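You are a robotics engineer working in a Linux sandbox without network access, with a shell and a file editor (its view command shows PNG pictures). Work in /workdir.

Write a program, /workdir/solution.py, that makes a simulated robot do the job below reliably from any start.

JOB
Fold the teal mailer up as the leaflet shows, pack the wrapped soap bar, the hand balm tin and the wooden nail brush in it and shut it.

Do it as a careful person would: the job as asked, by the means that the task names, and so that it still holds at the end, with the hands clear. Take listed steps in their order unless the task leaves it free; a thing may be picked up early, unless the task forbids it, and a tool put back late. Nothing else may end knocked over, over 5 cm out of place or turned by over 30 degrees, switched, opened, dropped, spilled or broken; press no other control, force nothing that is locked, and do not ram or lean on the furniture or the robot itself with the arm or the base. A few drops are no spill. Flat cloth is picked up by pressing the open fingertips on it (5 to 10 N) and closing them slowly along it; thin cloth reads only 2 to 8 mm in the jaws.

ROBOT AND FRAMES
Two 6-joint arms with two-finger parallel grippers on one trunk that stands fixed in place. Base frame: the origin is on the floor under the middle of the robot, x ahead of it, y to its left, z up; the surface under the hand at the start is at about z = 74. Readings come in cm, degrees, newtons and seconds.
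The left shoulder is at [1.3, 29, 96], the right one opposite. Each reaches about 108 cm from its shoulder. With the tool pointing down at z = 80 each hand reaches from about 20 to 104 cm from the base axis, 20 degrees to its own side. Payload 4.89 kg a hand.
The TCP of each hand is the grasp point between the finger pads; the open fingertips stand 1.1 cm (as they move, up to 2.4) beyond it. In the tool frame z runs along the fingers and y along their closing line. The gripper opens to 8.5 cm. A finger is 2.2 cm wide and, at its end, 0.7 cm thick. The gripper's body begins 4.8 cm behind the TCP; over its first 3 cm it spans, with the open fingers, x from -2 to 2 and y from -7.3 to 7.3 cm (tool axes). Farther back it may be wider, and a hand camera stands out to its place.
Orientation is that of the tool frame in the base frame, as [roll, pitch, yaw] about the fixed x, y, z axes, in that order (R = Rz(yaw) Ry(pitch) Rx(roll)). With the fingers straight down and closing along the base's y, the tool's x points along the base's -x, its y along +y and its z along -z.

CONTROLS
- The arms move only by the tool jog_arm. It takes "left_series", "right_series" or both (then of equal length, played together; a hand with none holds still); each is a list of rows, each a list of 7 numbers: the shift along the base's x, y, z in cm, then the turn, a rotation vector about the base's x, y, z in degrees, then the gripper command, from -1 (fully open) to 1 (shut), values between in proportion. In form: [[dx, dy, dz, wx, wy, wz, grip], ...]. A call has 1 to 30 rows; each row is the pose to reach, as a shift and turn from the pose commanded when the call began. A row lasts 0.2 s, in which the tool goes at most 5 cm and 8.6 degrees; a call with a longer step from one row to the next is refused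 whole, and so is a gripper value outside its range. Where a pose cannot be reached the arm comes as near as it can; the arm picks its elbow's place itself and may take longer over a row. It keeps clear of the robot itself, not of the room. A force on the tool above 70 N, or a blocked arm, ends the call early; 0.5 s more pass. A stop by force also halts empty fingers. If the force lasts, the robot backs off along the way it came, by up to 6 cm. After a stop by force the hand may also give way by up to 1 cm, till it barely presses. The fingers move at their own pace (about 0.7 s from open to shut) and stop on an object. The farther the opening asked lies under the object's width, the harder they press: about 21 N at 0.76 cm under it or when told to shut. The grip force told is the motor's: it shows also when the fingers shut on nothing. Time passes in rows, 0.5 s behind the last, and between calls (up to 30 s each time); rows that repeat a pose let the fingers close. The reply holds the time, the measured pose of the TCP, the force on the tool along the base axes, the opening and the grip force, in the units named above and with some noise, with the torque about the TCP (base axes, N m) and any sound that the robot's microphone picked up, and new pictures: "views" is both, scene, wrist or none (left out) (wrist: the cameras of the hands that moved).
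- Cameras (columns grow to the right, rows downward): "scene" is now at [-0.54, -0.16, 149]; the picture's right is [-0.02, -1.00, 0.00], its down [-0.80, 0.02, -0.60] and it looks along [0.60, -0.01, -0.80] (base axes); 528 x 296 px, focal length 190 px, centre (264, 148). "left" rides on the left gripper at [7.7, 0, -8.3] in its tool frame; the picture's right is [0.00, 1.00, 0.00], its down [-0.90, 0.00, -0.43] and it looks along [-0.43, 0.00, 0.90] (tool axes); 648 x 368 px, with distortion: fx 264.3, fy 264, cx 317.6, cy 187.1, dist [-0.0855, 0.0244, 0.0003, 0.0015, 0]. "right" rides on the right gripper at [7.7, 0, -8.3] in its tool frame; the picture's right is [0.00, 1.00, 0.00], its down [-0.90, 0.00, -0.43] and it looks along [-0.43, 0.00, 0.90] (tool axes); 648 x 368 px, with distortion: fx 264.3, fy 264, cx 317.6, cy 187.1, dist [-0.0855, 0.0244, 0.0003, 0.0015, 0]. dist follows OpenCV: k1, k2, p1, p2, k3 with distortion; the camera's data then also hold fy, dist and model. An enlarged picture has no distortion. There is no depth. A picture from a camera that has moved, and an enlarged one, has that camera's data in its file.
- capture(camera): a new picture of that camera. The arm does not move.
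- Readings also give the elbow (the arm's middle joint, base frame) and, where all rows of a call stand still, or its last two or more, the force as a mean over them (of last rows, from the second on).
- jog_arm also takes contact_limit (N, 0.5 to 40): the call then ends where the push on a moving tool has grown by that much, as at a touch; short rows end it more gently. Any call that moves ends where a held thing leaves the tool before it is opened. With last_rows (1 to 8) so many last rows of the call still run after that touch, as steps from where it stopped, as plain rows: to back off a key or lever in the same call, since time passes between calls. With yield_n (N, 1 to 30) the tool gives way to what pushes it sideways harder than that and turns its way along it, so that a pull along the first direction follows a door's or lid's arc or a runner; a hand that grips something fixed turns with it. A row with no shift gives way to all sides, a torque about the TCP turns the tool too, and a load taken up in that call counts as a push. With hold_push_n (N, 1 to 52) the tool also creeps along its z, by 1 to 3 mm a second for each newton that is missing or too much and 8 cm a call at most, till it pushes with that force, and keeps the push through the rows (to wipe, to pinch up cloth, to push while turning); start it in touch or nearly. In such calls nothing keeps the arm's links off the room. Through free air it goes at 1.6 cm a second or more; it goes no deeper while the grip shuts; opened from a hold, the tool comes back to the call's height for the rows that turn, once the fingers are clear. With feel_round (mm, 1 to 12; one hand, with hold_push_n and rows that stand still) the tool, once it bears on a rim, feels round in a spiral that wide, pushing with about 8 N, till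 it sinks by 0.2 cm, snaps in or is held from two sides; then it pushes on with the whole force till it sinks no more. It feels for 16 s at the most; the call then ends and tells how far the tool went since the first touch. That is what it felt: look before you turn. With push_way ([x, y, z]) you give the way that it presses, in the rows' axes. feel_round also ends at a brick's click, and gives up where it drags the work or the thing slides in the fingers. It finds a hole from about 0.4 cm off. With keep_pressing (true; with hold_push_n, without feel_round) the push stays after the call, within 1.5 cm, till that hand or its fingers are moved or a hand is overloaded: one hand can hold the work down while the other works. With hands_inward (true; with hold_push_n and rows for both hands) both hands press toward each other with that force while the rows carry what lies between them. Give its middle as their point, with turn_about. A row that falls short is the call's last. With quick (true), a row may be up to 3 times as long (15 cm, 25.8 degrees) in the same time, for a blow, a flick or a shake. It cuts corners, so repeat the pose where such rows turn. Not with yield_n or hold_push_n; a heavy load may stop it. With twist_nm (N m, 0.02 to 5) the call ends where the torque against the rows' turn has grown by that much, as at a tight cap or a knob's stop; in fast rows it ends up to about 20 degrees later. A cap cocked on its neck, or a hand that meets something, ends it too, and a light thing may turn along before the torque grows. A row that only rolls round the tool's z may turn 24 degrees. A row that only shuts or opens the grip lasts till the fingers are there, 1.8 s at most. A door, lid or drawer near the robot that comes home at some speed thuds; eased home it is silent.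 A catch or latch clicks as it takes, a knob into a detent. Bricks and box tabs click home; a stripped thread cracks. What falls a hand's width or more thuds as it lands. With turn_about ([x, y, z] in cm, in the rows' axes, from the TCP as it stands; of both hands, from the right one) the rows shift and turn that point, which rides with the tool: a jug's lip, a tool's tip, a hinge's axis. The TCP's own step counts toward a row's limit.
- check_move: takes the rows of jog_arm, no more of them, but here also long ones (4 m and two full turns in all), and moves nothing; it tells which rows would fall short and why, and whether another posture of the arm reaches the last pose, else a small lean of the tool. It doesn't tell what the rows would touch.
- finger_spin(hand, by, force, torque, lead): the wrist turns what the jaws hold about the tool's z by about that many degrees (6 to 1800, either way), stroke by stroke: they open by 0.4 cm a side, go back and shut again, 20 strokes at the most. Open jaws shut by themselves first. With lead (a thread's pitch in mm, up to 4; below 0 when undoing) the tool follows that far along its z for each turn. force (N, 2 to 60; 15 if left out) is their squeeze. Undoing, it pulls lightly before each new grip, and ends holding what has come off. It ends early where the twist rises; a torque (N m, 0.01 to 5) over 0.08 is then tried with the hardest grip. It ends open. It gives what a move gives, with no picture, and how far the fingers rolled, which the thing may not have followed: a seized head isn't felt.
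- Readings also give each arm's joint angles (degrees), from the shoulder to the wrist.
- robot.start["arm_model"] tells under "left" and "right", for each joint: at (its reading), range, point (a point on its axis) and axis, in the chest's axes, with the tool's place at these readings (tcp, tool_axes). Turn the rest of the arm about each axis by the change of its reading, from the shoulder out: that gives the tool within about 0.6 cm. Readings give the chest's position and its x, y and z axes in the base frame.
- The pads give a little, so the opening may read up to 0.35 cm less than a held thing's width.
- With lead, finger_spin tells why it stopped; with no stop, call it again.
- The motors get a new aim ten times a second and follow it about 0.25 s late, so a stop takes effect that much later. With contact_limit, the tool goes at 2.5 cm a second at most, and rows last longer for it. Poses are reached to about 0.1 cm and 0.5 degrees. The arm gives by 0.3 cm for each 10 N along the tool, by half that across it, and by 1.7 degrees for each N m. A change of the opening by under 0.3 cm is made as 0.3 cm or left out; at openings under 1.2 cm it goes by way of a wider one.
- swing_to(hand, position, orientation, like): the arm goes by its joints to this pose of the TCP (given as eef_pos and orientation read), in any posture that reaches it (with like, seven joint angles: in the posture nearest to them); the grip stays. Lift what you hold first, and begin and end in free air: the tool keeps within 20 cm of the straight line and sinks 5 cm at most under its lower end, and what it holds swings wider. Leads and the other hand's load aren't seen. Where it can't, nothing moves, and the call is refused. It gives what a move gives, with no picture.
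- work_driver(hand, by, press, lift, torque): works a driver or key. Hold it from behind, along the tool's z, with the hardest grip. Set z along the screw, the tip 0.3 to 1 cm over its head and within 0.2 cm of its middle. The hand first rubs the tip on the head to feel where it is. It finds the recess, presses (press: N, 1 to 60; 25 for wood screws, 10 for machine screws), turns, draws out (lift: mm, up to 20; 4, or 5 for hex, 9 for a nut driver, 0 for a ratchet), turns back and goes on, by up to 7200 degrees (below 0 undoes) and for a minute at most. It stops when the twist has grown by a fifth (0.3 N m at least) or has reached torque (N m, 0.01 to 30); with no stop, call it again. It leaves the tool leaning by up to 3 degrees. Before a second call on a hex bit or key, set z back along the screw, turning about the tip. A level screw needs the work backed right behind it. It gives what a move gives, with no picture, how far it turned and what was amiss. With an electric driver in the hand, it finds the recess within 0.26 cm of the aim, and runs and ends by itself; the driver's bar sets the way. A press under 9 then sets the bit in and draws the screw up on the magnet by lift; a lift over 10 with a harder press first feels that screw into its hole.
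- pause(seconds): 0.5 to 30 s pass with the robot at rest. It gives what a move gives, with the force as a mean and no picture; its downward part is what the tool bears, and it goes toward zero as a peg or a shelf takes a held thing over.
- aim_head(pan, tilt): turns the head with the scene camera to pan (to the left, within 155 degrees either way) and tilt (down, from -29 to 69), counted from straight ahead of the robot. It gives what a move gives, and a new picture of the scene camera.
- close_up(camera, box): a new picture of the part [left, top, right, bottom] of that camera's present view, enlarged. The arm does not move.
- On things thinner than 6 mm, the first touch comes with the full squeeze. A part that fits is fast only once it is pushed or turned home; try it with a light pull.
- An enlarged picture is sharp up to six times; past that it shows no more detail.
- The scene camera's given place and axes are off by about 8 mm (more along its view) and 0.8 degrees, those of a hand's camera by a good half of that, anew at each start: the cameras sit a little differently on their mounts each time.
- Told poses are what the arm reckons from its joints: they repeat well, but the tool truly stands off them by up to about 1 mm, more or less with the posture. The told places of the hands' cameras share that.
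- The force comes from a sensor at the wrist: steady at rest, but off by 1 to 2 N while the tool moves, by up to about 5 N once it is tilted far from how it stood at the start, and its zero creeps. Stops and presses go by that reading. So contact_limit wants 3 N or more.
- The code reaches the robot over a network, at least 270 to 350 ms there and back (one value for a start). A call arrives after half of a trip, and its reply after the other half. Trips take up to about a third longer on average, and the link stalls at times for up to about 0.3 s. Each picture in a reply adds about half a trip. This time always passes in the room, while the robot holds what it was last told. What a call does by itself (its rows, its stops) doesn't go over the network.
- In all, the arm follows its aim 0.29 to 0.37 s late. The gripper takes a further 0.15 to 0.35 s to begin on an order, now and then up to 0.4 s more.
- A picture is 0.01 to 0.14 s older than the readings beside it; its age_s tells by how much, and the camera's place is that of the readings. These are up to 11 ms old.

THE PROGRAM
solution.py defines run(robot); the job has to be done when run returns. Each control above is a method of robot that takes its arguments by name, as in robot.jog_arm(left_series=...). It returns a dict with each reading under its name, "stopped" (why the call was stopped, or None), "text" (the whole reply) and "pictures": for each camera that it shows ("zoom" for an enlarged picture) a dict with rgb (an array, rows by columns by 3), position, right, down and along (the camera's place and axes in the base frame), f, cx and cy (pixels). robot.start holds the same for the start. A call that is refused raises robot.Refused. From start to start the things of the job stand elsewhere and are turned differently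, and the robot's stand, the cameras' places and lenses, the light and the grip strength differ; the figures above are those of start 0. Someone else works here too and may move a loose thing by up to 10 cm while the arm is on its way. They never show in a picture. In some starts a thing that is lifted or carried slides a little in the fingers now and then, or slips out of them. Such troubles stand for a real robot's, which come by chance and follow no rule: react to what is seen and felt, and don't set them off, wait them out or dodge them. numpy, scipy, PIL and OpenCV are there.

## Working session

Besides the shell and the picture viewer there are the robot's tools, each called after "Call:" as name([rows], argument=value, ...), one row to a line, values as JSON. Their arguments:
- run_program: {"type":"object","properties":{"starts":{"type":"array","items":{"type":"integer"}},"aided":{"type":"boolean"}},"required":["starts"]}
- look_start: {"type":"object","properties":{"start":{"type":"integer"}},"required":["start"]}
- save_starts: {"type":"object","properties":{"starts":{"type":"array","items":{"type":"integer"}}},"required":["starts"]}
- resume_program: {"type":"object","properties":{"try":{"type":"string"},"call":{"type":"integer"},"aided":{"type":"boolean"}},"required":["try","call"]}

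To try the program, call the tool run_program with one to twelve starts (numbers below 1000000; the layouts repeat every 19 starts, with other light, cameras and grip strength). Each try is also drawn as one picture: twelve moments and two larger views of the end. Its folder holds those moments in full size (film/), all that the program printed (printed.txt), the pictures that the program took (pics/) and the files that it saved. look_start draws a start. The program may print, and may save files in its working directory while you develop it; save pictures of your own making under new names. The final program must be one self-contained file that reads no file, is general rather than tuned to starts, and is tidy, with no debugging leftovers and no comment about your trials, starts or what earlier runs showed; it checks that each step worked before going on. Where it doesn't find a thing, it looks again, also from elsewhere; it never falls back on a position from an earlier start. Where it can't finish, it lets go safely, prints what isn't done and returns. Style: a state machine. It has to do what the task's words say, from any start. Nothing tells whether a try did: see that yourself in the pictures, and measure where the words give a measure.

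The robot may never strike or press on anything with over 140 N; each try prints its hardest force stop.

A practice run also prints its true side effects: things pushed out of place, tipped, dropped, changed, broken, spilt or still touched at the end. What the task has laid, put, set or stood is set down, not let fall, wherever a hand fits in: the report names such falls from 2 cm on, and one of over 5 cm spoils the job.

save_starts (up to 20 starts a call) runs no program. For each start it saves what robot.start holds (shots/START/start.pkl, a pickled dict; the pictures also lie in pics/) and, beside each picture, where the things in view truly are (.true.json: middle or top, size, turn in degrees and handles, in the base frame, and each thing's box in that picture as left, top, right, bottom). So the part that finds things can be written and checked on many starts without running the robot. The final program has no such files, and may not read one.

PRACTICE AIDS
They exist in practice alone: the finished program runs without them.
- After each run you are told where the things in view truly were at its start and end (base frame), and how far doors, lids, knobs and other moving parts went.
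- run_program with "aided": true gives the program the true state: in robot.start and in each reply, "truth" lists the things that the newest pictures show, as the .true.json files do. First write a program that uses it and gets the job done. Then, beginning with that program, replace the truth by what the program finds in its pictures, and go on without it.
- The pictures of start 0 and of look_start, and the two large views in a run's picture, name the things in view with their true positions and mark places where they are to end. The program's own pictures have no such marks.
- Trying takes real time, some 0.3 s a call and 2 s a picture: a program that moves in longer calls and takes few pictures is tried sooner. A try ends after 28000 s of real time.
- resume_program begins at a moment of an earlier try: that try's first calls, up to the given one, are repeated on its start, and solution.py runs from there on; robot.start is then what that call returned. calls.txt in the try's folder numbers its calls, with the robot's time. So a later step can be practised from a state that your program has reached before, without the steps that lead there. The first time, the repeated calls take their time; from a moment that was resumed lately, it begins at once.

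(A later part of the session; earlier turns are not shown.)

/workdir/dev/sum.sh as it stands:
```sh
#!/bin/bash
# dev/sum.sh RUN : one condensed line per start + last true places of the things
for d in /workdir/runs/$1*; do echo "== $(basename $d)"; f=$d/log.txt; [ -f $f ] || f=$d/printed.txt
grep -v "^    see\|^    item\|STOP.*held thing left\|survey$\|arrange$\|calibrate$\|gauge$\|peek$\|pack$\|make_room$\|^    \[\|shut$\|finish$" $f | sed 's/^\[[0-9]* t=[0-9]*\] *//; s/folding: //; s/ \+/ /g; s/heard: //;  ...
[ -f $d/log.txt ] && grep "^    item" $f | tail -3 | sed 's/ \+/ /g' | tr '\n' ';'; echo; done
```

View /workdir/runs/068_start13/film.png

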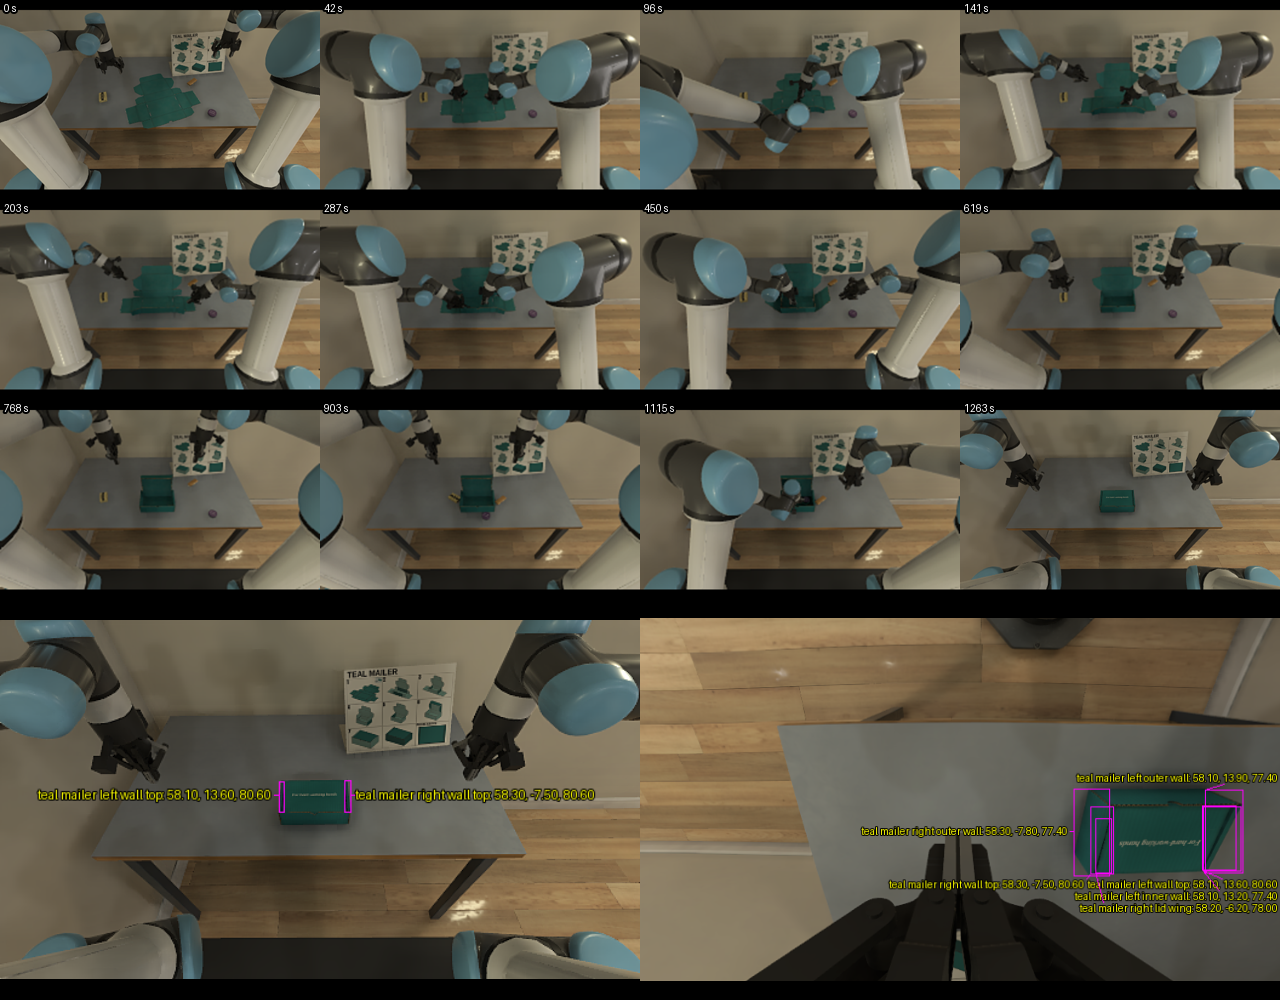

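Call:
run_program(starts=[40,43,45,46,49,55,42,44], aided=true)

```text
start 40: the program ran to its end; ended at 1080 s after 386 calls; force stops 0; side effects: none; picture: runs/069_start40/film.png
truly, at the start (base frame, cm): teal mailer middle [68.5, 2.0, 74.1], turned -30.0 degrees; wrapped soap bar middle [65.8, 32.8, 75.0], turned -166.0 degrees; teal mailer inside top [68.7, 2.3, 74.3], turned -30.0 degrees; hand balm tin middle [55.6, -24.7, 74.9], turned 30.0 degrees; wooden nail brush middle [75.4, -34.4, 75.0], turned -91.0 degrees; teal mailer left back ear middle [61.5, 17.1, 74.1], turned to 0.0 degrees (shut 90.0, open 0.0); teal mailer left lid wing middle [67.7, 25.2, 74.1], turned to 0.0 degrees (shut 90.0, open 0.0); teal mailer back wall middle [73.3, 10.6, 74.1], turned to -0.0 degrees (shut 90.0, open 0.0); teal mailer left outer wall middle [56.2, 8.9, 74.1], turned to 0.0 degrees (shut 90.0, open 0.0); teal mailer lid middle [78.1, 19.1, 74.1], turned to 0.0 degrees (shut 90.0, open 0.0); teal mailer left wall top middle [53.1, 10.7, 74.1], turned to 0.0 degrees (shut 90.0, open 0.0); teal mailer left inner wall middle [50.0, 12.4, 74.1], turned to 0.0 degrees (shut 90.0, open 0.0); teal mailer tuck flap middle [82.8, 27.2, 74.1], turned to -0.0 degrees (shut 90.0, open 0.0); teal mailer left front ear middle [51.9, 0.1, 74.1], turned to -0.0 degrees (shut 90.0, open 0.0); teal mailer right lid wing middle [88.8, 13.2, 74.1], turned to 0.0 degrees (shut 90.0, open 0.0); teal mailer right back ear middle [85.0, 3.8, 74.1], turned to 0.0 degrees (shut 90.0, open 0.0)
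truly, at the end (base frame, cm): teal mailer right wall top middle [64.5, -11.2, 80.6], turned to 93.5 degrees (shut 90.0, open 0.0); teal mailer right outer wall middle [64.5, -11.5, 77.4], turned to 89.6 degrees (shut 90.0, open 0.0); teal mailer right lid wing middle [64.5, -10.2, 78.0], turned to 92.9 degrees (shut 90.0, open 0.0); teal mailer right inner wall middle [64.5, -10.8, 77.4], turned to 85.8 degrees (shut 90.0, open 0.0); teal mailer left wall top middle [64.2, 9.9, 80.6], turned to 94.3 degrees (shut 90.0, open 0.0)
truly, parts that move: teal mailer left back ear turns from 90 (shut) to 0 (open) degrees: 0 at the start, -40.7 to 154.7 on the way, 89.6 at the end; teal mailer left lid wing turns from 90 (shut) to 0 (open) degrees: 0 at the start, -14.4 to 160.9 on the way, 94 at the end; teal mailer back wall turns from 90 (shut) to 0 (open) degrees: -0 at the start, -0 to 151.5 on the way, 89.7 at the end; teal mailer left outer wall turns from 90 (shut) to 0 (open) degrees: 0 at the start, 0 to 92.6 on the way, 89.6 at the end; teal mailer lid turns from 90 (shut) to 0 (open) degrees: 0 at the start, -1.3 to 90.9 on the way, 90.9 at the end; teal mailer left wall top turns from 90 (shut) to 0 (open) degrees: 0 at the start, 0 to 99.1 on the way, 94.3 at the end; teal mailer left inner wall turns from 90 (shut) to 0 (open) degrees: 0 at the start, 0 to 99.2 on the way, 85.1 at the end; teal mailer tuck flap turns from 90 (shut) to 0 (open) degrees: -0 at the start, -0 to 127.5 on the way, 88.7 at the end

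start 43: the program ran to its end; ended at 1113 s after 415 calls; force stops 0; side effects: none; picture: runs/069_start43/film.png
truly, at the start (base frame, cm): teal mailer middle [66.6, -5.8, 74.1], turned 159.0 degrees; wrapped soap bar middle [52.0, 28.8, 75.0], turned -2.0 degrees; teal mailer inside top [66.5, -6.2, 74.3], turned 159.0 degrees; hand balm tin middle [52.1, -40.1, 74.9], turned -14.0 degrees; wooden nail brush middle [42.4, -31.2, 75.0], turned -100.0 degrees; teal mailer right front ear middle [57.6, 8.1, 74.1], turned to -0.0 degrees (shut 90.0, open 0.0); teal mailer front wall middle [70.2, 3.4, 74.1], turned to 0.0 degrees (shut 90.0, open 0.0); teal mailer right outer wall middle [53.5, -0.8, 74.1], turned to 0.0 degrees (shut 90.0, open 0.0); teal mailer right wall top middle [50.1, 0.5, 74.1], turned to 0.0 degrees (shut 90.0, open 0.0); teal mailer right inner wall middle [46.8, 1.8, 74.1], turned to 0.0 degrees (shut 90.0, open 0.0); teal mailer tuck flap middle [56.2, -32.9, 74.1], turned to -0.0 degrees (shut 90.0, open 0.0); teal mailer right back ear middle [50.5, -10.1, 74.1], turned to 0.0 degrees (shut 90.0, open 0.0); leaflet middle [88.9, -45.8, 87.3], turned -100.0 degrees; teal mailer left front ear middle [82.7, -1.5, 74.1], turned to -0.0 degrees (shut 90.0, open 0.0); teal mailer left lid wing middle [70.9, -28.6, 74.1], turned to 0.0 degrees (shut 90.0, open 0.0); teal mailer back wall middle [63.1, -15.1, 74.1], turned to -0.0 degrees (shut 90.0, open 0.0)
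truly, at the end (base frame, cm): teal mailer right wall top middle [53.0, -7.3, 80.6], turned to 92.9 degrees (shut 90.0, open 0.0); teal mailer left wall top middle [55.2, 13.6, 80.6], turned to 93.4 degrees (shut 90.0, open 0.0); teal mailer right outer wall middle [52.9, -7.7, 77.4], turned to 89.6 degrees (shut 90.0, open 0.0); teal mailer right lid wing middle [53.0, -6.4, 78.0], turned to 92.5 degrees (shut 90.0, open 0.0); teal mailer right inner wall middle [53.0, -7.0, 77.4], turned to 86.5 degrees (shut 90.0, open 0.0); teal mailer left outer wall middle [55.2, 13.9, 77.4], turned to 89.6 degrees (shut 90.0, open 0.0); teal mailer left lid wing middle [55.1, 12.6, 78.0], turned to 94.3 degrees (shut 90.0, open 0.0); teal mailer left inner wall middle [55.2, 13.2, 77.4], turned to 86.0 degrees (shut 90.0, open 0.0)
truly, parts that move: teal mailer right front ear turns from 90 (shut) to 0 (open) degrees: -0 at the start, -42.5 to 156.5 on the way, 89.6 at the end; teal mailer front wall turns from 90 (shut) to 0 (open) degrees: 0 at the start, 0 to 150.6 on the way, 89.3 at the end; teal mailer right outer wall turns from 90 (shut) to 0 (open) degrees: 0 at the start, 0 to 92.5 on the way, 89.6 at the end; teal mailer right wall top turns from 90 (shut) to 0 (open) degrees: 0 at the start, -0.3 to 99.5 on the way, 92.9 at the end; teal mailer right inner wall turns from 90 (shut) to 0 (open) degrees: 0 at the start, 0 to 109.1 on the way, 86.5 at the end; teal mailer tuck flap turns from 90 (shut) to 0 (open) degrees: -0 at the start, -0 to 128.2 on the way, 88.7 at the end; teal mailer right back ear turns from 90 (shut) to 0 (open) degrees: 0 at the start, -38.9 to 156.5 on the way, 89.6 at the end; teal mailer left front ear turns from 90 (shut) to 0 (open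) degrees: -0 at the start, -42.5 to 154.4 on the way, 89.6 at the end

start 45: the program ran to its end; ended at 1181 s after 420 calls; force stops 0; side effects: none; picture: runs/069_start45/film.png
truly, at the start (base frame, cm): teal mailer middle [65.2, 9.8, 74.1], turned 35.0 degrees; wrapped soap bar middle [58.4, 45.3, 75.0], turned -171.0 degrees; teal mailer inside top [65.0, 10.2, 74.3], turned 35.0 degrees; hand balm tin middle [62.4, -18.7, 74.9], turned -136.0 degrees; wooden nail brush middle [78.4, -14.5, 75.0], turned -106.0 degrees; teal mailer right lid wing middle [63.8, 33.0, 74.1], turned to 0.0 degrees (shut 90.0, open 0.0); teal mailer lid middle [53.9, 25.9, 74.1], turned to -0.0 degrees (shut 90.0, open 0.0); teal mailer tuck flap middle [48.5, 33.6, 74.1], turned to -0.0 degrees (shut 90.0, open 0.0); teal mailer right back ear middle [70.6, 25.6, 74.1], turned to 0.0 degrees (shut 90.0, open 0.0); teal mailer back wall middle [59.5, 18.0, 74.1], turned to -0.0 degrees (shut 90.0, open 0.0); teal mailer left front ear middle [59.8, -5.9, 74.1], turned to -0.0 degrees (shut 90.0, open 0.0); teal mailer left lid wing middle [43.9, 19.1, 74.1], turned to 0.0 degrees (shut 90.0, open 0.0); teal mailer left inner wall middle [47.8, -2.3, 74.1], turned to 0.0 degrees (shut 90.0, open 0.0); teal mailer left wall top middle [50.7, -0.3, 74.1], turned to 0.0 degrees (shut 90.0, open 0.0); teal mailer left outer wall middle [53.7, 1.8, 74.1], turned to 0.0 degrees (shut 90.0, open 0.0); teal mailer right outer wall middle [76.7, 17.9, 74.1], turned to 0.0 degrees (shut 90.0, open 0.0)
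truly, at the end (base frame, cm): teal mailer middle [62.7, 13.3, 74.1], turned -89.0 degrees; teal mailer left wall top middle [62.5, 23.9, 80.6], turned to 93.5 degrees (shut 90.0, open 0.0); teal mailer left outer wall middle [62.5, 24.2, 77.4], turned to 89.6 degrees (shut 90.0, open 0.0); teal mailer left lid wing middle [62.5, 22.9, 78.0], turned to 93.3 degrees (shut 90.0, open 0.0); teal mailer left inner wall middle [62.5, 23.5, 77.4], turned to 85.8 degrees (shut 90.0, open 0.0); teal mailer front wall middle [56.0, 13.2, 77.4], turned to 89.3 degrees (shut 90.0, open 0.0); teal mailer tuck flap middle [56.3, 13.2, 77.3], turned to 88.7 degrees (shut 90.0, open 0.0); teal mailer lid middle [62.7, 13.3, 80.4], turned to 90.9 degrees (shut 90.0, open 0.0)
truly, parts that move: teal mailer right lid wing turns from 90 (shut) to 0 (open) degrees: 0 at the start, -0.9 to 159.4 on the way, 93.1 at the end; teal mailer lid turns from 90 (shut) to 0 (open) degrees: -0 at the start, -3.1 to 91 on the way, 90.9 at the end; teal mailer tuck flap turns from 90 (shut) to 0 (open) degrees: -0 at the start, -0 to 127.1 on the way, 88.7 at the end; teal mailer right back ear turns from 90 (shut) to 0 (open) degrees: 0 at the start, -42 to 154.5 on the way, 89.6 at the end; teal mailer back wall turns from 90 (shut) to 0 (open) degrees: -0 at the start, -0 to 151.9 on the way, 89.9 at the end; teal mailer left front ear turns from 90 (shut) to 0 (open) degrees: -0 at the start, -30.1 to 156.8 on the way, 89.6 at the end; teal mailer left lid wing turns from 90 (shut) to 0 (open) degrees: 0 at the start, -14.5 to 159.1 on the way, 93.3 at the end; teal mailer left inner wall turns from 90 (shut) to 0 (open) degrees: 0 at the start, 0 to 109.4 on the way, 85.8 at the end

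start 46: the program ran to its end; ended at 1036 s after 378 calls; force stops 0; side effects: none; picture: runs/069_start46/film.png
truly, at the start (base frame, cm): teal mailer middle [68.9, 13.9, 74.1], turned -150.0 degrees; wrapped soap bar middle [61.9, 46.9, 75.0], turned -61.0 degrees; teal mailer inside top [69.2, 13.6, 74.3], turned -150.0 degrees; hand balm tin middle [70.8, -24.3, 74.9], turned -100.0 degrees; wooden nail brush middle [53.2, -24.5, 75.0], turned -161.0 degrees; teal mailer left front ear middle [75.7, 29.1, 74.1], turned to -0.0 degrees (shut 90.0, open 0.0); teal mailer front wall middle [64.0, 22.4, 74.1], turned to 0.0 degrees (shut 90.0, open 0.0); teal mailer right lid wing middle [68.4, -9.3, 74.1], turned to 0.0 degrees (shut 90.0, open 0.0); teal mailer left outer wall middle [81.1, 21.0, 74.1], turned to 0.0 degrees (shut 90.0, open 0.0); teal mailer left wall top middle [84.2, 22.8, 74.1], turned to 0.0 degrees (shut 90.0, open 0.0); teal mailer left inner wall middle [87.3, 24.6, 74.1], turned to 0.0 degrees (shut 90.0, open 0.0); teal mailer right back ear middle [62.2, -1.3, 74.1], turned to 0.0 degrees (shut 90.0, open 0.0); teal mailer right front ear middle [52.4, 15.6, 74.1], turned to -0.0 degrees (shut 90.0, open 0.0); teal mailer tuck flap middle [83.5, -11.2, 74.1], turned to -0.0 degrees (shut 90.0, open 0.0); teal mailer lid middle [78.8, -3.1, 74.1], turned to 0.0 degrees (shut 90.0, open 0.0); teal mailer right inner wall middle [50.6, 3.2, 74.1], turned to 0.0 degrees (shut 90.0, open 0.0)
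truly, at the end (base frame, cm): teal mailer middle [63.8, 9.3, 74.1], turned -96.0 degrees; teal mailer left wall top middle [64.9, 19.8, 80.6], turned to 92.2 degrees (shut 90.0, open 0.0); teal mailer left outer wall middle [65.0, 20.1, 77.4], turned to 89.6 degrees (shut 90.0, open 0.0); teal mailer left lid wing middle [64.8, 18.8, 78.0], turned to 93.8 degrees (shut 90.0, open 0.0); teal mailer left inner wall middle [64.9, 19.4, 77.4], turned to 87.2 degrees (shut 90.0, open 0.0); teal mailer front wall middle [57.1, 10.1, 77.4], turned to 89.2 degrees (shut 90.0, open 0.0); teal mailer tuck flap middle [57.4, 10.0, 77.3], turned to 88.8 degrees (shut 90.0, open 0.0); teal mailer lid middle [63.8, 9.3, 80.4], turned to 90.9 degrees (shut 90.0, open 0.0)
truly, parts that move: teal mailer left front ear turns from 90 (shut) to 0 (open) degrees: -0 at the start, -35.9 to 155.6 on the way, 89.6 at the end; teal mailer front wall turns from 90 (shut) to 0 (open) degrees: 0 at the start, 0 to 149 on the way, 89.2 at the end; teal mailer right lid wing turns from 90 (shut) to 0 (open) degrees: 0 at the start, -0.9 to 158.8 on the way, 93 at the end; teal mailer left outer wall turns from 90 (shut) to 0 (open) degrees: 0 at the start, 0 to 93.5 on the way, 89.6 at the end; teal mailer left wall top turns from 90 (shut) to 0 (open) degrees: 0 at the start, 0 to 98.6 on the way, 92.2 at the end; teal mailer left inner wall turns from 90 (shut) to 0 (open) degrees: 0 at the start, -0.1 to 109.7 on the way, 87.2 at the end; teal mailer right back ear turns from 90 (shut) to 0 (open) degrees: 0 at the start, -39.8 to 155.6 on the way, 89.6 at the end; teal mailer right front ear turns from 90 (shut) to 0 (open) degrees: -0 at the start, -35.9 to 158.6 on the way, 89.7 at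 the end

start 49: the program ran to its end; ended at 1075 s after 379 calls; force stops 0; side effects: none; picture: runs/069_start49/film.png
truly, at the start (base frame, cm): teal mailer middle [77.6, 29.4, 74.1], turned -166.0 degrees; wrapped soap bar middle [66.5, 52.9, 75.0], turned -58.0 degrees; teal mailer inside top [77.7, 29.0, 74.3], turned -166.0 degrees; hand balm tin middle [61.7, -15.9, 74.9], turned -72.0 degrees; wooden nail brush middle [80.3, -13.4, 75.0], turned 53.0 degrees; teal mailer right front ear middle [62.2, 35.6, 74.1], turned to -0.0 degrees (shut 90.0, open 0.0); teal mailer front wall middle [75.2, 39.0, 74.1], turned to 0.0 degrees (shut 90.0, open 0.0); teal mailer right outer wall middle [64.0, 26.0, 74.1], turned to 0.0 degrees (shut 90.0, open 0.0); teal mailer right wall top middle [60.5, 25.1, 74.1], turned to 0.0 degrees (shut 90.0, open 0.0); teal mailer right inner wall middle [57.1, 24.2, 74.1], turned to 0.0 degrees (shut 90.0, open 0.0); teal mailer left front ear middle [88.3, 42.2, 74.1], turned to -0.0 degrees (shut 90.0, open 0.0); teal mailer right back ear middle [66.9, 16.6, 74.1], turned to 0.0 degrees (shut 90.0, open 0.0); teal mailer right lid wing middle [70.7, 7.3, 74.1], turned to 0.0 degrees (shut 90.0, open 0.0); teal mailer back wall middle [80.1, 19.8, 74.1], turned to -0.0 degrees (shut 90.0, open 0.0); teal mailer left outer wall middle [91.3, 32.9, 74.1], turned to 0.0 degrees (shut 90.0, open 0.0); teal mailer left wall top middle [94.8, 33.7, 74.1], turned to 0.0 degrees (shut 90.0, open 0.0)
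truly, at the end (base frame, cm): teal mailer left wall top middle [69.8, 27.0, 80.6], turned to 92.9 degrees (shut 90.0, open 0.0); teal mailer front wall middle [62.4, 17.0, 77.4], turned to 89.2 degrees (shut 90.0, open 0.0); teal mailer tuck flap middle [62.7, 17.0, 77.3], turned to 88.7 degrees (shut 90.0, open 0.0); teal mailer left lid wing middle [69.7, 26.1, 78.0], turned to 91.4 degrees (shut 90.0, open 0.0); teal mailer left outer wall middle [69.8, 27.3, 77.4], turned to 89.6 degrees (shut 90.0, open 0.0); teal mailer left inner wall middle [69.8, 26.6, 77.4], turned to 86.4 degrees (shut 90.0, open 0.0); teal mailer lid middle [69.1, 16.5, 80.4], turned to 90.9 degrees (shut 90.0, open 0.0)
truly, parts that move: teal mailer right front ear turns from 90 (shut) to 0 (open) degrees: -0 at the start, -32.5 to 157.8 on the way, 89.7 at the end; teal mailer front wall turns from 90 (shut) to 0 (open) degrees: 0 at the start, 0 to 148.2 on the way, 89.2 at the end; teal mailer right outer wall turns from 90 (shut) to 0 (open) degrees: 0 at the start, 0 to 92.7 on the way, 89.6 at the end; teal mailer right wall top turns from 90 (shut) to 0 (open) degrees: 0 at the start, -0.3 to 99.7 on the way, 93.9 at the end; teal mailer right inner wall turns from 90 (shut) to 0 (open) degrees: 0 at the start, 0 to 98.7 on the way, 85.4 at the end; teal mailer left front ear turns from 90 (shut) to 0 (open) degrees: -0 at the start, -32.5 to 157.3 on the way, 89.6 at the end; teal mailer right back ear turns from 90 (shut) to 0 (open) degrees: 0 at the start, -41.9 to 155.5 on the way, 89.6 at the end; teal mailer right lid wing turns from 90 (shut) to 0 (open) degrees: 0 at the start, -0.2 to 162.7 on the way, 92.7 at the end

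start 55: the program ran to its end; ended at 1026 s after 374 calls; force stops 0; side effects: none; picture: runs/069_start55/film.png
truly, at the start (base frame, cm): teal mailer middle [52.1, 3.0, 74.1], turned -149.0 degrees; wrapped soap bar middle [45.9, 39.8, 75.0], turned 69.0 degrees; teal mailer inside top [52.3, 2.7, 74.3], turned -149.0 degrees; hand balm tin middle [49.9, -34.5, 74.9], turned -92.0 degrees; wooden nail brush middle [62.9, -41.8, 75.0], turned 131.0 degrees; teal mailer right lid wing middle [52.0, -20.2, 74.1], turned to 0.0 degrees (shut 90.0, open 0.0); teal mailer tuck flap middle [67.2, -21.8, 74.1], turned to -0.0 degrees (shut 90.0, open 0.0); teal mailer lid middle [62.3, -13.8, 74.1], turned to 0.0 degrees (shut 90.0, open 0.0); teal mailer right back ear middle [45.7, -12.3, 74.1], turned to 0.0 degrees (shut 90.0, open 0.0); teal mailer back wall middle [57.3, -5.5, 74.1], turned to -0.0 degrees (shut 90.0, open 0.0); teal mailer left front ear middle [58.6, 18.3, 74.1], turned to -0.0 degrees (shut 90.0, open 0.0); teal mailer left lid wing middle [72.8, -7.7, 74.1], turned to 0.0 degrees (shut 90.0, open 0.0); teal mailer left inner wall middle [70.3, 14.0, 74.1], turned to 0.0 degrees (shut 90.0, open 0.0); teal mailer left wall top middle [67.3, 12.1, 74.1], turned to 0.0 degrees (shut 90.0, open 0.0); leaflet middle [90.4, -41.0, 87.3], turned -84.0 degrees; teal mailer left outer wall middle [64.2, 10.3, 74.1], turned to 0.0 degrees (shut 90.0, open 0.0)
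truly, at the end (base frame, cm): teal mailer right wall top middle [52.2, -7.7, 80.6], turned to 92.8 degrees (shut 90.0, open 0.0); teal mailer left wall top middle [54.0, 13.3, 80.6], turned to 93.8 degrees (shut 90.0, open 0.0); teal mailer right outer wall middle [52.1, -8.0, 77.4], turned to 89.6 degrees (shut 90.0, open 0.0); teal mailer right lid wing middle [52.2, -6.8, 78.0], turned to 92.4 degrees (shut 90.0, open 0.0); teal mailer right inner wall middle [52.2, -7.3, 77.4], turned to 86.5 degrees (shut 90.0, open 0.0); teal mailer left outer wall middle [54.0, 13.6, 77.4], turned to 89.6 degrees (shut 90.0, open 0.0); teal mailer left lid wing middle [53.9, 12.4, 78.0], turned to 91.4 degrees (shut 90.0, open 0.0); teal mailer left inner wall middle [54.0, 12.9, 77.4], turned to 85.6 degrees (shut 90.0, open 0.0); teal mailer lid middle [53.1, 2.8, 80.4], turned to 90.9 degrees (shut 90.0, open 0.0)
truly, parts that move: teal mailer right lid wing turns from 90 (shut) to 0 (open) degrees: 0 at the start, -0.5 to 157.9 on the way, 92.4 at the end; teal mailer tuck flap turns from 90 (shut) to 0 (open) degrees: -0 at the start, -0 to 126.7 on the way, 88.7 at the end; teal mailer lid turns from 90 (shut) to 0 (open) degrees: 0 at the start, -3.8 to 90.9 on the way, 90.9 at the end; teal mailer right back ear turns from 90 (shut) to 0 (open) degrees: 0 at the start, -40.3 to 154.6 on the way, 89.6 at the end; teal mailer back wall turns from 90 (shut) to 0 (open) degrees: -0 at the start, -0 to 151.3 on the way, 90.3 at the end; teal mailer left front ear turns from 90 (shut) to 0 (open) degrees: -0 at the start, -41.7 to 156.6 on the way, 89.6 at the end; teal mailer left lid wing turns from 90 (shut) to 0 (open) degrees: 0 at the start, -14.3 to 156.5 on the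 way, 91.4 at the end; teal mailer left inner wall turns from 90 (shut) to 0 (open) degrees: 0 at the start, 0 to 109 on the way, 85.6 at the end

start 42: the program ran to its end; ended at 1065 s after 394 calls; force stops 0; side effects: none; picture: runs/069_start42/film.png
truly, at the start (base frame, cm): teal mailer middle [60.4, 9.9, 74.1], turned -116.0 degrees; wrapped soap bar middle [73.0, 40.6, 75.0], turned -151.0 degrees; teal mailer inside top [60.8, 9.8, 74.3], turned -116.0 degrees; hand balm tin middle [58.2, -31.1, 74.9], turned -122.0 degrees; wooden nail brush middle [66.4, -17.9, 75.0], turned -105.0 degrees; teal mailer front wall middle [51.5, 14.3, 74.1], turned to 0.0 degrees (shut 90.0, open 0.0); teal mailer left front ear middle [57.6, 26.4, 74.1], turned to -0.0 degrees (shut 90.0, open 0.0); teal mailer left outer wall middle [66.6, 22.6, 74.1], turned to 0.0 degrees (shut 90.0, open 0.0); teal mailer right inner wall middle [51.0, -9.1, 74.1], turned to 0.0 degrees (shut 90.0, open 0.0); teal mailer left wall top middle [68.2, 25.8, 74.1], turned to 0.0 degrees (shut 90.0, open 0.0); teal mailer right wall top middle [52.6, -5.9, 74.1], turned to 0.0 degrees (shut 90.0, open 0.0); teal mailer right back ear middle [63.2, -6.5, 74.1], turned to 0.0 degrees (shut 90.0, open 0.0); teal mailer right front ear middle [45.7, 2.2, 74.1], turned to -0.0 degrees (shut 90.0, open 0.0); teal mailer right outer wall middle [54.1, -2.7, 74.1], turned to 0.0 degrees (shut 90.0, open 0.0); teal mailer left inner wall middle [69.8, 28.9, 74.1], turned to 0.0 degrees (shut 90.0, open 0.0); teal mailer right lid wing middle [72.7, -9.7, 74.1], turned to 0.0 degrees (shut 90.0, open 0.0)
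truly, at the end (base frame, cm): teal mailer right wall top middle [58.4, -7.4, 80.6], turned to 92.9 degrees (shut 90.0, open 0.0); teal mailer left wall top middle [59.4, 13.6, 80.6], turned to 94.2 degrees (shut 90.0, open 0.0); teal mailer right outer wall middle [58.4, -7.7, 77.4], turned to 89.6 degrees (shut 90.0, open 0.0); teal mailer left outer wall middle [59.4, 14.0, 77.4], turned to 89.6 degrees (shut 90.0, open 0.0); teal mailer right lid wing middle [58.4, -6.4, 78.0], turned to 92.7 degrees (shut 90.0, open 0.0); teal mailer right inner wall middle [58.4, -7.0, 77.4], turned to 86.5 degrees (shut 90.0, open 0.0); teal mailer left lid wing middle [59.3, 12.7, 78.0], turned to 92.1 degrees (shut 90.0, open 0.0); teal mailer left inner wall middle [59.4, 13.3, 77.4], turned to 85.2 degrees (shut 90.0, open 0.0)
truly, parts that move: teal mailer front wall turns from 90 (shut) to 0 (open) degrees: 0 at the start, 0 to 148.8 on the way, 89.3 at the end; teal mailer left front ear turns from 90 (shut) to 0 (open) degrees: -0 at the start, -35 to 157.1 on the way, 89.6 at the end; teal mailer left outer wall turns from 90 (shut) to 0 (open) degrees: 0 at the start, 0 to 92.8 on the way, 89.6 at the end; teal mailer right inner wall turns from 90 (shut) to 0 (open) degrees: 0 at the start, 0 to 108.9 on the way, 86.5 at the end; teal mailer left wall top turns from 90 (shut) to 0 (open) degrees: 0 at the start, 0 to 99.1 on the way, 94.2 at the end; teal mailer right wall top turns from 90 (shut) to 0 (open) degrees: 0 at the start, -0.3 to 99.4 on the way, 92.9 at the end; teal mailer right back ear turns from 90 (shut) to 0 (open) degrees: 0 at the start, -42.5 to 155.4 on the way, 89.6 at the end; teal mailer right front ear turns from 90 (shut) to 0 (open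) degrees: -0 at the start, -35 to 158.9 on the way, 89.6 at the end

start 44: the program ran to its end; ended at 1022 s after 371 calls; force stops 0; side effects: none; picture: runs/069_start44/film.png
truly, at the start (base frame, cm): teal mailer middle [66.9, 13.7, 74.1], turned -77.0 degrees; wrapped soap bar middle [47.6, 39.0, 75.0], turned -57.0 degrees; teal mailer inside top [67.3, 13.8, 74.3], turned -77.0 degrees; hand balm tin middle [70.2, -31.5, 74.9], turned 14.0 degrees; wooden nail brush middle [55.1, -15.2, 75.0], turned 150.0 degrees; teal mailer left back ear middle [73.4, 29.1, 74.1], turned to 0.0 degrees (shut 90.0, open 0.0); teal mailer left wall top middle [62.9, 31.0, 74.1], turned to 0.0 degrees (shut 90.0, open 0.0); teal mailer left inner wall middle [62.1, 34.4, 74.1], turned to 0.0 degrees (shut 90.0, open 0.0); teal mailer left outer wall middle [63.8, 27.5, 74.1], turned to 0.0 degrees (shut 90.0, open 0.0); teal mailer left lid wing middle [83.5, 30.0, 74.1], turned to 0.0 degrees (shut 90.0, open 0.0); teal mailer left front ear middle [54.4, 24.7, 74.1], turned to -0.0 degrees (shut 90.0, open 0.0); teal mailer back wall middle [76.6, 16.0, 74.1], turned to -0.0 degrees (shut 90.0, open 0.0); teal mailer right front ear middle [60.5, -1.6, 74.1], turned to -0.0 degrees (shut 90.0, open 0.0); teal mailer lid middle [86.1, 18.2, 74.1], turned to 0.0 degrees (shut 90.0, open 0.0); teal mailer right inner wall middle [71.7, -6.9, 74.1], turned to 0.0 degrees (shut 90.0, open 0.0); teal mailer front wall middle [57.3, 11.5, 74.1], turned to 0.0 degrees (shut 90.0, open 0.0)
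truly, at the end (base frame, cm): teal mailer left wall top middle [59.6, 15.7, 80.6], turned to 93.0 degrees (shut 90.0, open 0.0); teal mailer left outer wall middle [59.6, 16.0, 77.4], turned to 89.6 degrees (shut 90.0, open 0.0); teal mailer left lid wing middle [59.6, 14.8, 78.0], turned to 91.4 degrees (shut 90.0, open 0.0); teal mailer left inner wall middle [59.6, 15.3, 77.4], turned to 86.3 degrees (shut 90.0, open 0.0); teal mailer right wall top middle [59.9, -5.4, 80.6], turned to 92.8 degrees (shut 90.0, open 0.0); teal mailer right outer wall middle [59.9, -5.7, 77.4], turned to 89.6 degrees (shut 90.0, open 0.0); teal mailer right lid wing middle [59.9, -4.5, 78.0], turned to 92.1 degrees (shut 90.0, open 0.0); teal mailer right inner wall middle [59.9, -5.0, 77.4], turned to 86.6 degrees (shut 90.0, open 0.0)
truly, parts that move: teal mailer left back ear turns from 90 (shut) to 0 (open) degrees: 0 at the start, -41.2 to 152.5 on the way, 89.6 at the end; teal mailer left wall top turns from 90 (shut) to 0 (open) degrees: 0 at the start, 0 to 99.3 on the way, 93 at the end; teal mailer left inner wall turns from 90 (shut) to 0 (open) degrees: 0 at the start, 0 to 109.1 on the way, 86.3 at the end; teal mailer left outer wall turns from 90 (shut) to 0 (open) degrees: 0 at the start, 0 to 92.3 on the way, 89.6 at the end; teal mailer left lid wing turns from 90 (shut) to 0 (open) degrees: 0 at the start, -14.8 to 156.4 on the way, 91.4 at the end; teal mailer left front ear turns from 90 (shut) to 0 (open) degrees: -0 at the start, -34.6 to 157 on the way, 89.6 at the end; teal mailer back wall turns from 90 (shut) to 0 (open) degrees: -0 at the start, -0 to 151.6 on the way, 90.2 at the end; teal mailer right front ear turns from 90 (shut) to 0 (open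) degrees: -0 at the start, -34.6 to 157.5 on the way, 89.7 at the end
```

```bash
cd /workdir; cat > dev/s2.sh <<'E'
#!/bin/bash
/workdir/dev/sum.sh $1 | sed 's/left inner wall;\( # [0-9]* click, click;\)\?left tabs;\( # [0-9]* click, click;\)\?right inner wall;\( # [0-9]* click, click;\)\?right tabs;\( # [0-9]* click, click;\)\?/<ROLLS>;/; s/packing balm tin;pushing balm tin to side;packing soap bar;pushing soap bar to side;packing nail brush;/<PACK>;/; s/; commanded pose is now measured one//g; s/a move ended early: //g; s/ true \[[^]]*\] [-0-9.]*//g; s/sliding blank/slide/g' | grep -v '^$'
E
chmod +x dev/s2.sh; dev/s2.sh 069; grep -c "click, click" runs/069*/log.txt | tr '\n' ' '
```

```text
== 069_start40
putting balm tin aside;slide;slide;slide;<WALLS>;squaring;<ROLLS>;<FLAPS>;<PACK>;shutting lid;
 item soap bar [63.64 4.73] 0; item balm tin [66.92 -6.24] 0; item nail brush [63.83 -1.46] 0;
== 069_start42
putting nail brush aside;slide;slide;front wall;lid's raising;lid's raising;back wall;back wall;left wing's straightening;left ears;right ears;left outer wall;right outer wall;squaring;<ROLLS>;<FLAPS>;<PACK>;shutting lid;
 item soap bar [58.4 8.59] 0; item balm tin [60.8 -2.42] 0; item nail brush [58.03 2.51] -3;
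== 069_start43
putting soap bar aside;slide;slide;slide;slide;slide;<WALLS>;squaring;<ROLLS>;<FLAPS>;packing balm tin;pushing balm tin to side;packing soap bar;setback at 345: stopped in row 10 (left hand): held thing left tool;recover;packing soap bar;pushing soap bar to side;packing nail brush;shutting lid;
 item soap bar [54.25 8.56] -6; item balm tin [56.1 -2.61] 0; item nail brush [53.53 2.39] -5;
== 069_start44
putting nail brush aside;slide;<WALLS>;squaring;<ROLLS>;<FLAPS>;<PACK>;shutting lid;
 item soap bar [58.94 10.68] 0; item balm tin [62.1 -0.16] 0; item nail brush [58.94 4.87] 0;
== 069_start45
putting soap bar aside;slide;slide;slide;slide;slide;slide;<WALLS>;squaring;<ROLLS>;<FLAPS>;packing balm tin;pushing balm tin to side;packing soap bar;setback at 350: a finger came down on something beside soap bar;recover;packing soap bar;pushing soap bar to side;packing nail brush;shutting lid;
 item soap bar [62.14 18.52] 0; item balm tin [65.1 7.73] 0; item nail brush [62.32 12.27] 0;
== 069_start46
slide;slide;slide;front wall;lid's raising;back wall;left wing's straightening;left ears;right ears;left outer wall;right outer wall;squaring;<ROLLS>;<FLAPS>;packing balm tin;setback at 283: stopped in row 10 (right hand): held thing left tool;recover;<PACK>;shutting lid;
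 item soap bar [63.92 15.08] -6; item balm tin [65.54 3.89] 0; item nail brush [63.05 8.99] -6;
== 069_start49
slide;slide;slide;slide;<WALLS>;squaring;<ROLLS>;<FLAPS>;<PACK>;shutting lid;
 item soap bar [68.76 22.3 ] -3; item balm tin [70.79 11.07] 0; item nail brush [68.22 16.44] -3;
== 069_start55
slide;slide;slide;<WALLS>;squaring;<ROLLS>;<FLAPS>;<PACK>;shutting lid;
 item soap bar [52.8 8.52] -3; item balm tin [54.94 -2.72] 0; item nail brush [52.26 2.38] -3;
runs/069_start40/log.txt:2 runs/069_start42/log.txt:2 runs/069_start43/log.txt:2 runs/069_start44/log.txt:2 runs/069_start45/log.txt:2 runs/069_start46/log.txt:2 runs/069_start49/log.txt:2 runs/069_start55/log.txt:2 
```

```bash
cd /workdir && cp -r src dev/src_069; for s in 42 46; do d=runs/069_start$s; grep -A1 "lid's raising\|back wall" $d/log.txt | grep see | sed 's/.*\] //' | cut -c1-120; n=$(grep -m1 "lid's raising" $d/log.txt | sed 's/^\[\([0-9]*\).*/\1/'); awk -v n=$n '$1>=n+4 && $1<=n+9' $d/moves.txt | sed 's/| R.*w0.00//' | cut -c1-150; done; for d in runs/069*; do grep -A1 "tuck flap$" $d/log.txt | grep see | grep -o "lid=[^ ]*\|tuck=[^ ]*\|wing.=[^ ]*" | tr '\n' ' '; echo; done; python3 -m pyflakes --version 2>/dev/null; cat src/*.py | awk 'length>130' | wc -l
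```

```text
front=86 fearL=-15 fearR=-16 
front=85 back=30 lid=0(7!) fearL=-15 wingL=23(22) fearR=-16 
front=86 back=83(149!) fearL=-15 bearL=-11 wingL=23(22) fearR=-16 bearR=-11 
front=82(86) back=90(152!) fearL=-15 bearL=-20 wingL=23(18) fearR=-16 bearR=-19 
71 jog_arm t=161 contact_limit | L*(80.4 19.8 76.5) F(-0 0 1) w2.62   hand): the force on the too 
72 jog_arm t=162  | L*(80.4 19.1 76.5) F(0 0 0) w2.62   
73 jog_arm t=165 hold_push_n keep_pressing push_way | L*(80.5 18.6 76.8) F(0 5 2) w2.62   
74 jog_arm t=170  | L*(80.1 17.1 77.1) F(-0 3 0) w2.62   
75 jog_arm t=175  | L*(66.9 15.7 89.7) F(1 2 -0) w1.05   
76 jog_arm t=180  | L*(79.0 24.7 81.0) F(-0 2 0) w1.05   
front=86 back=27 lid=0(8!) fearL=-16 wingL=37 fearR=-17 
front=80(86!) back=87(152!) fearL=-16 bearL=-19(-18) wingL=37(27!) fearR=-17 bearR=-19 
67 jog_arm t=170 contact_limit | L*(85.6 25.1 76.3) F(-0 0 1) w2.69   hand): the force on the too 
68 jog_arm t=172  | L*(85.5 24.4 76.3) F(-1 1 2) w2.69   
69 jog_arm t=175 hold_push_n keep_pressing push_way | L*(85.5 24.0 76.3) F(0 5 1) w2.60   
70 jog_arm t=179  | L*(85.2 22.4 77.0) F(-0 3 0) w2.60   wingL=36
71 jog_arm t=185  | L*(72.0 21.3 89.9) F(3 4 -1) w1.00   back=70 lid=8 tuck=-1 wingL=70
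72 jog_arm t=189  | L*(84.3 29.9 81.2) F(0 1 0) w1.00   back=26 wingL=35
tuck=71(74) wingL=99(94) wingR=96(93) 
lid=4(1) tuck=73 wingL=93 wingR=94 
lid=3(-0) tuck=75 wingL=95 wingR=93 
lid=4(0) tuck=74 wingL=92 wingR=95(92) 
lid=5(0) tuck=75(74) wingL=94 wingR=97(93) 
lid=4(0) tuck=75 wingL=95 wingR=97(93) 
lid=5(1) tuck=73 wingL=92 wingR=97(93) 
lid=3(0) tuck=75(73) wingL=92 wingR=93 
6
```

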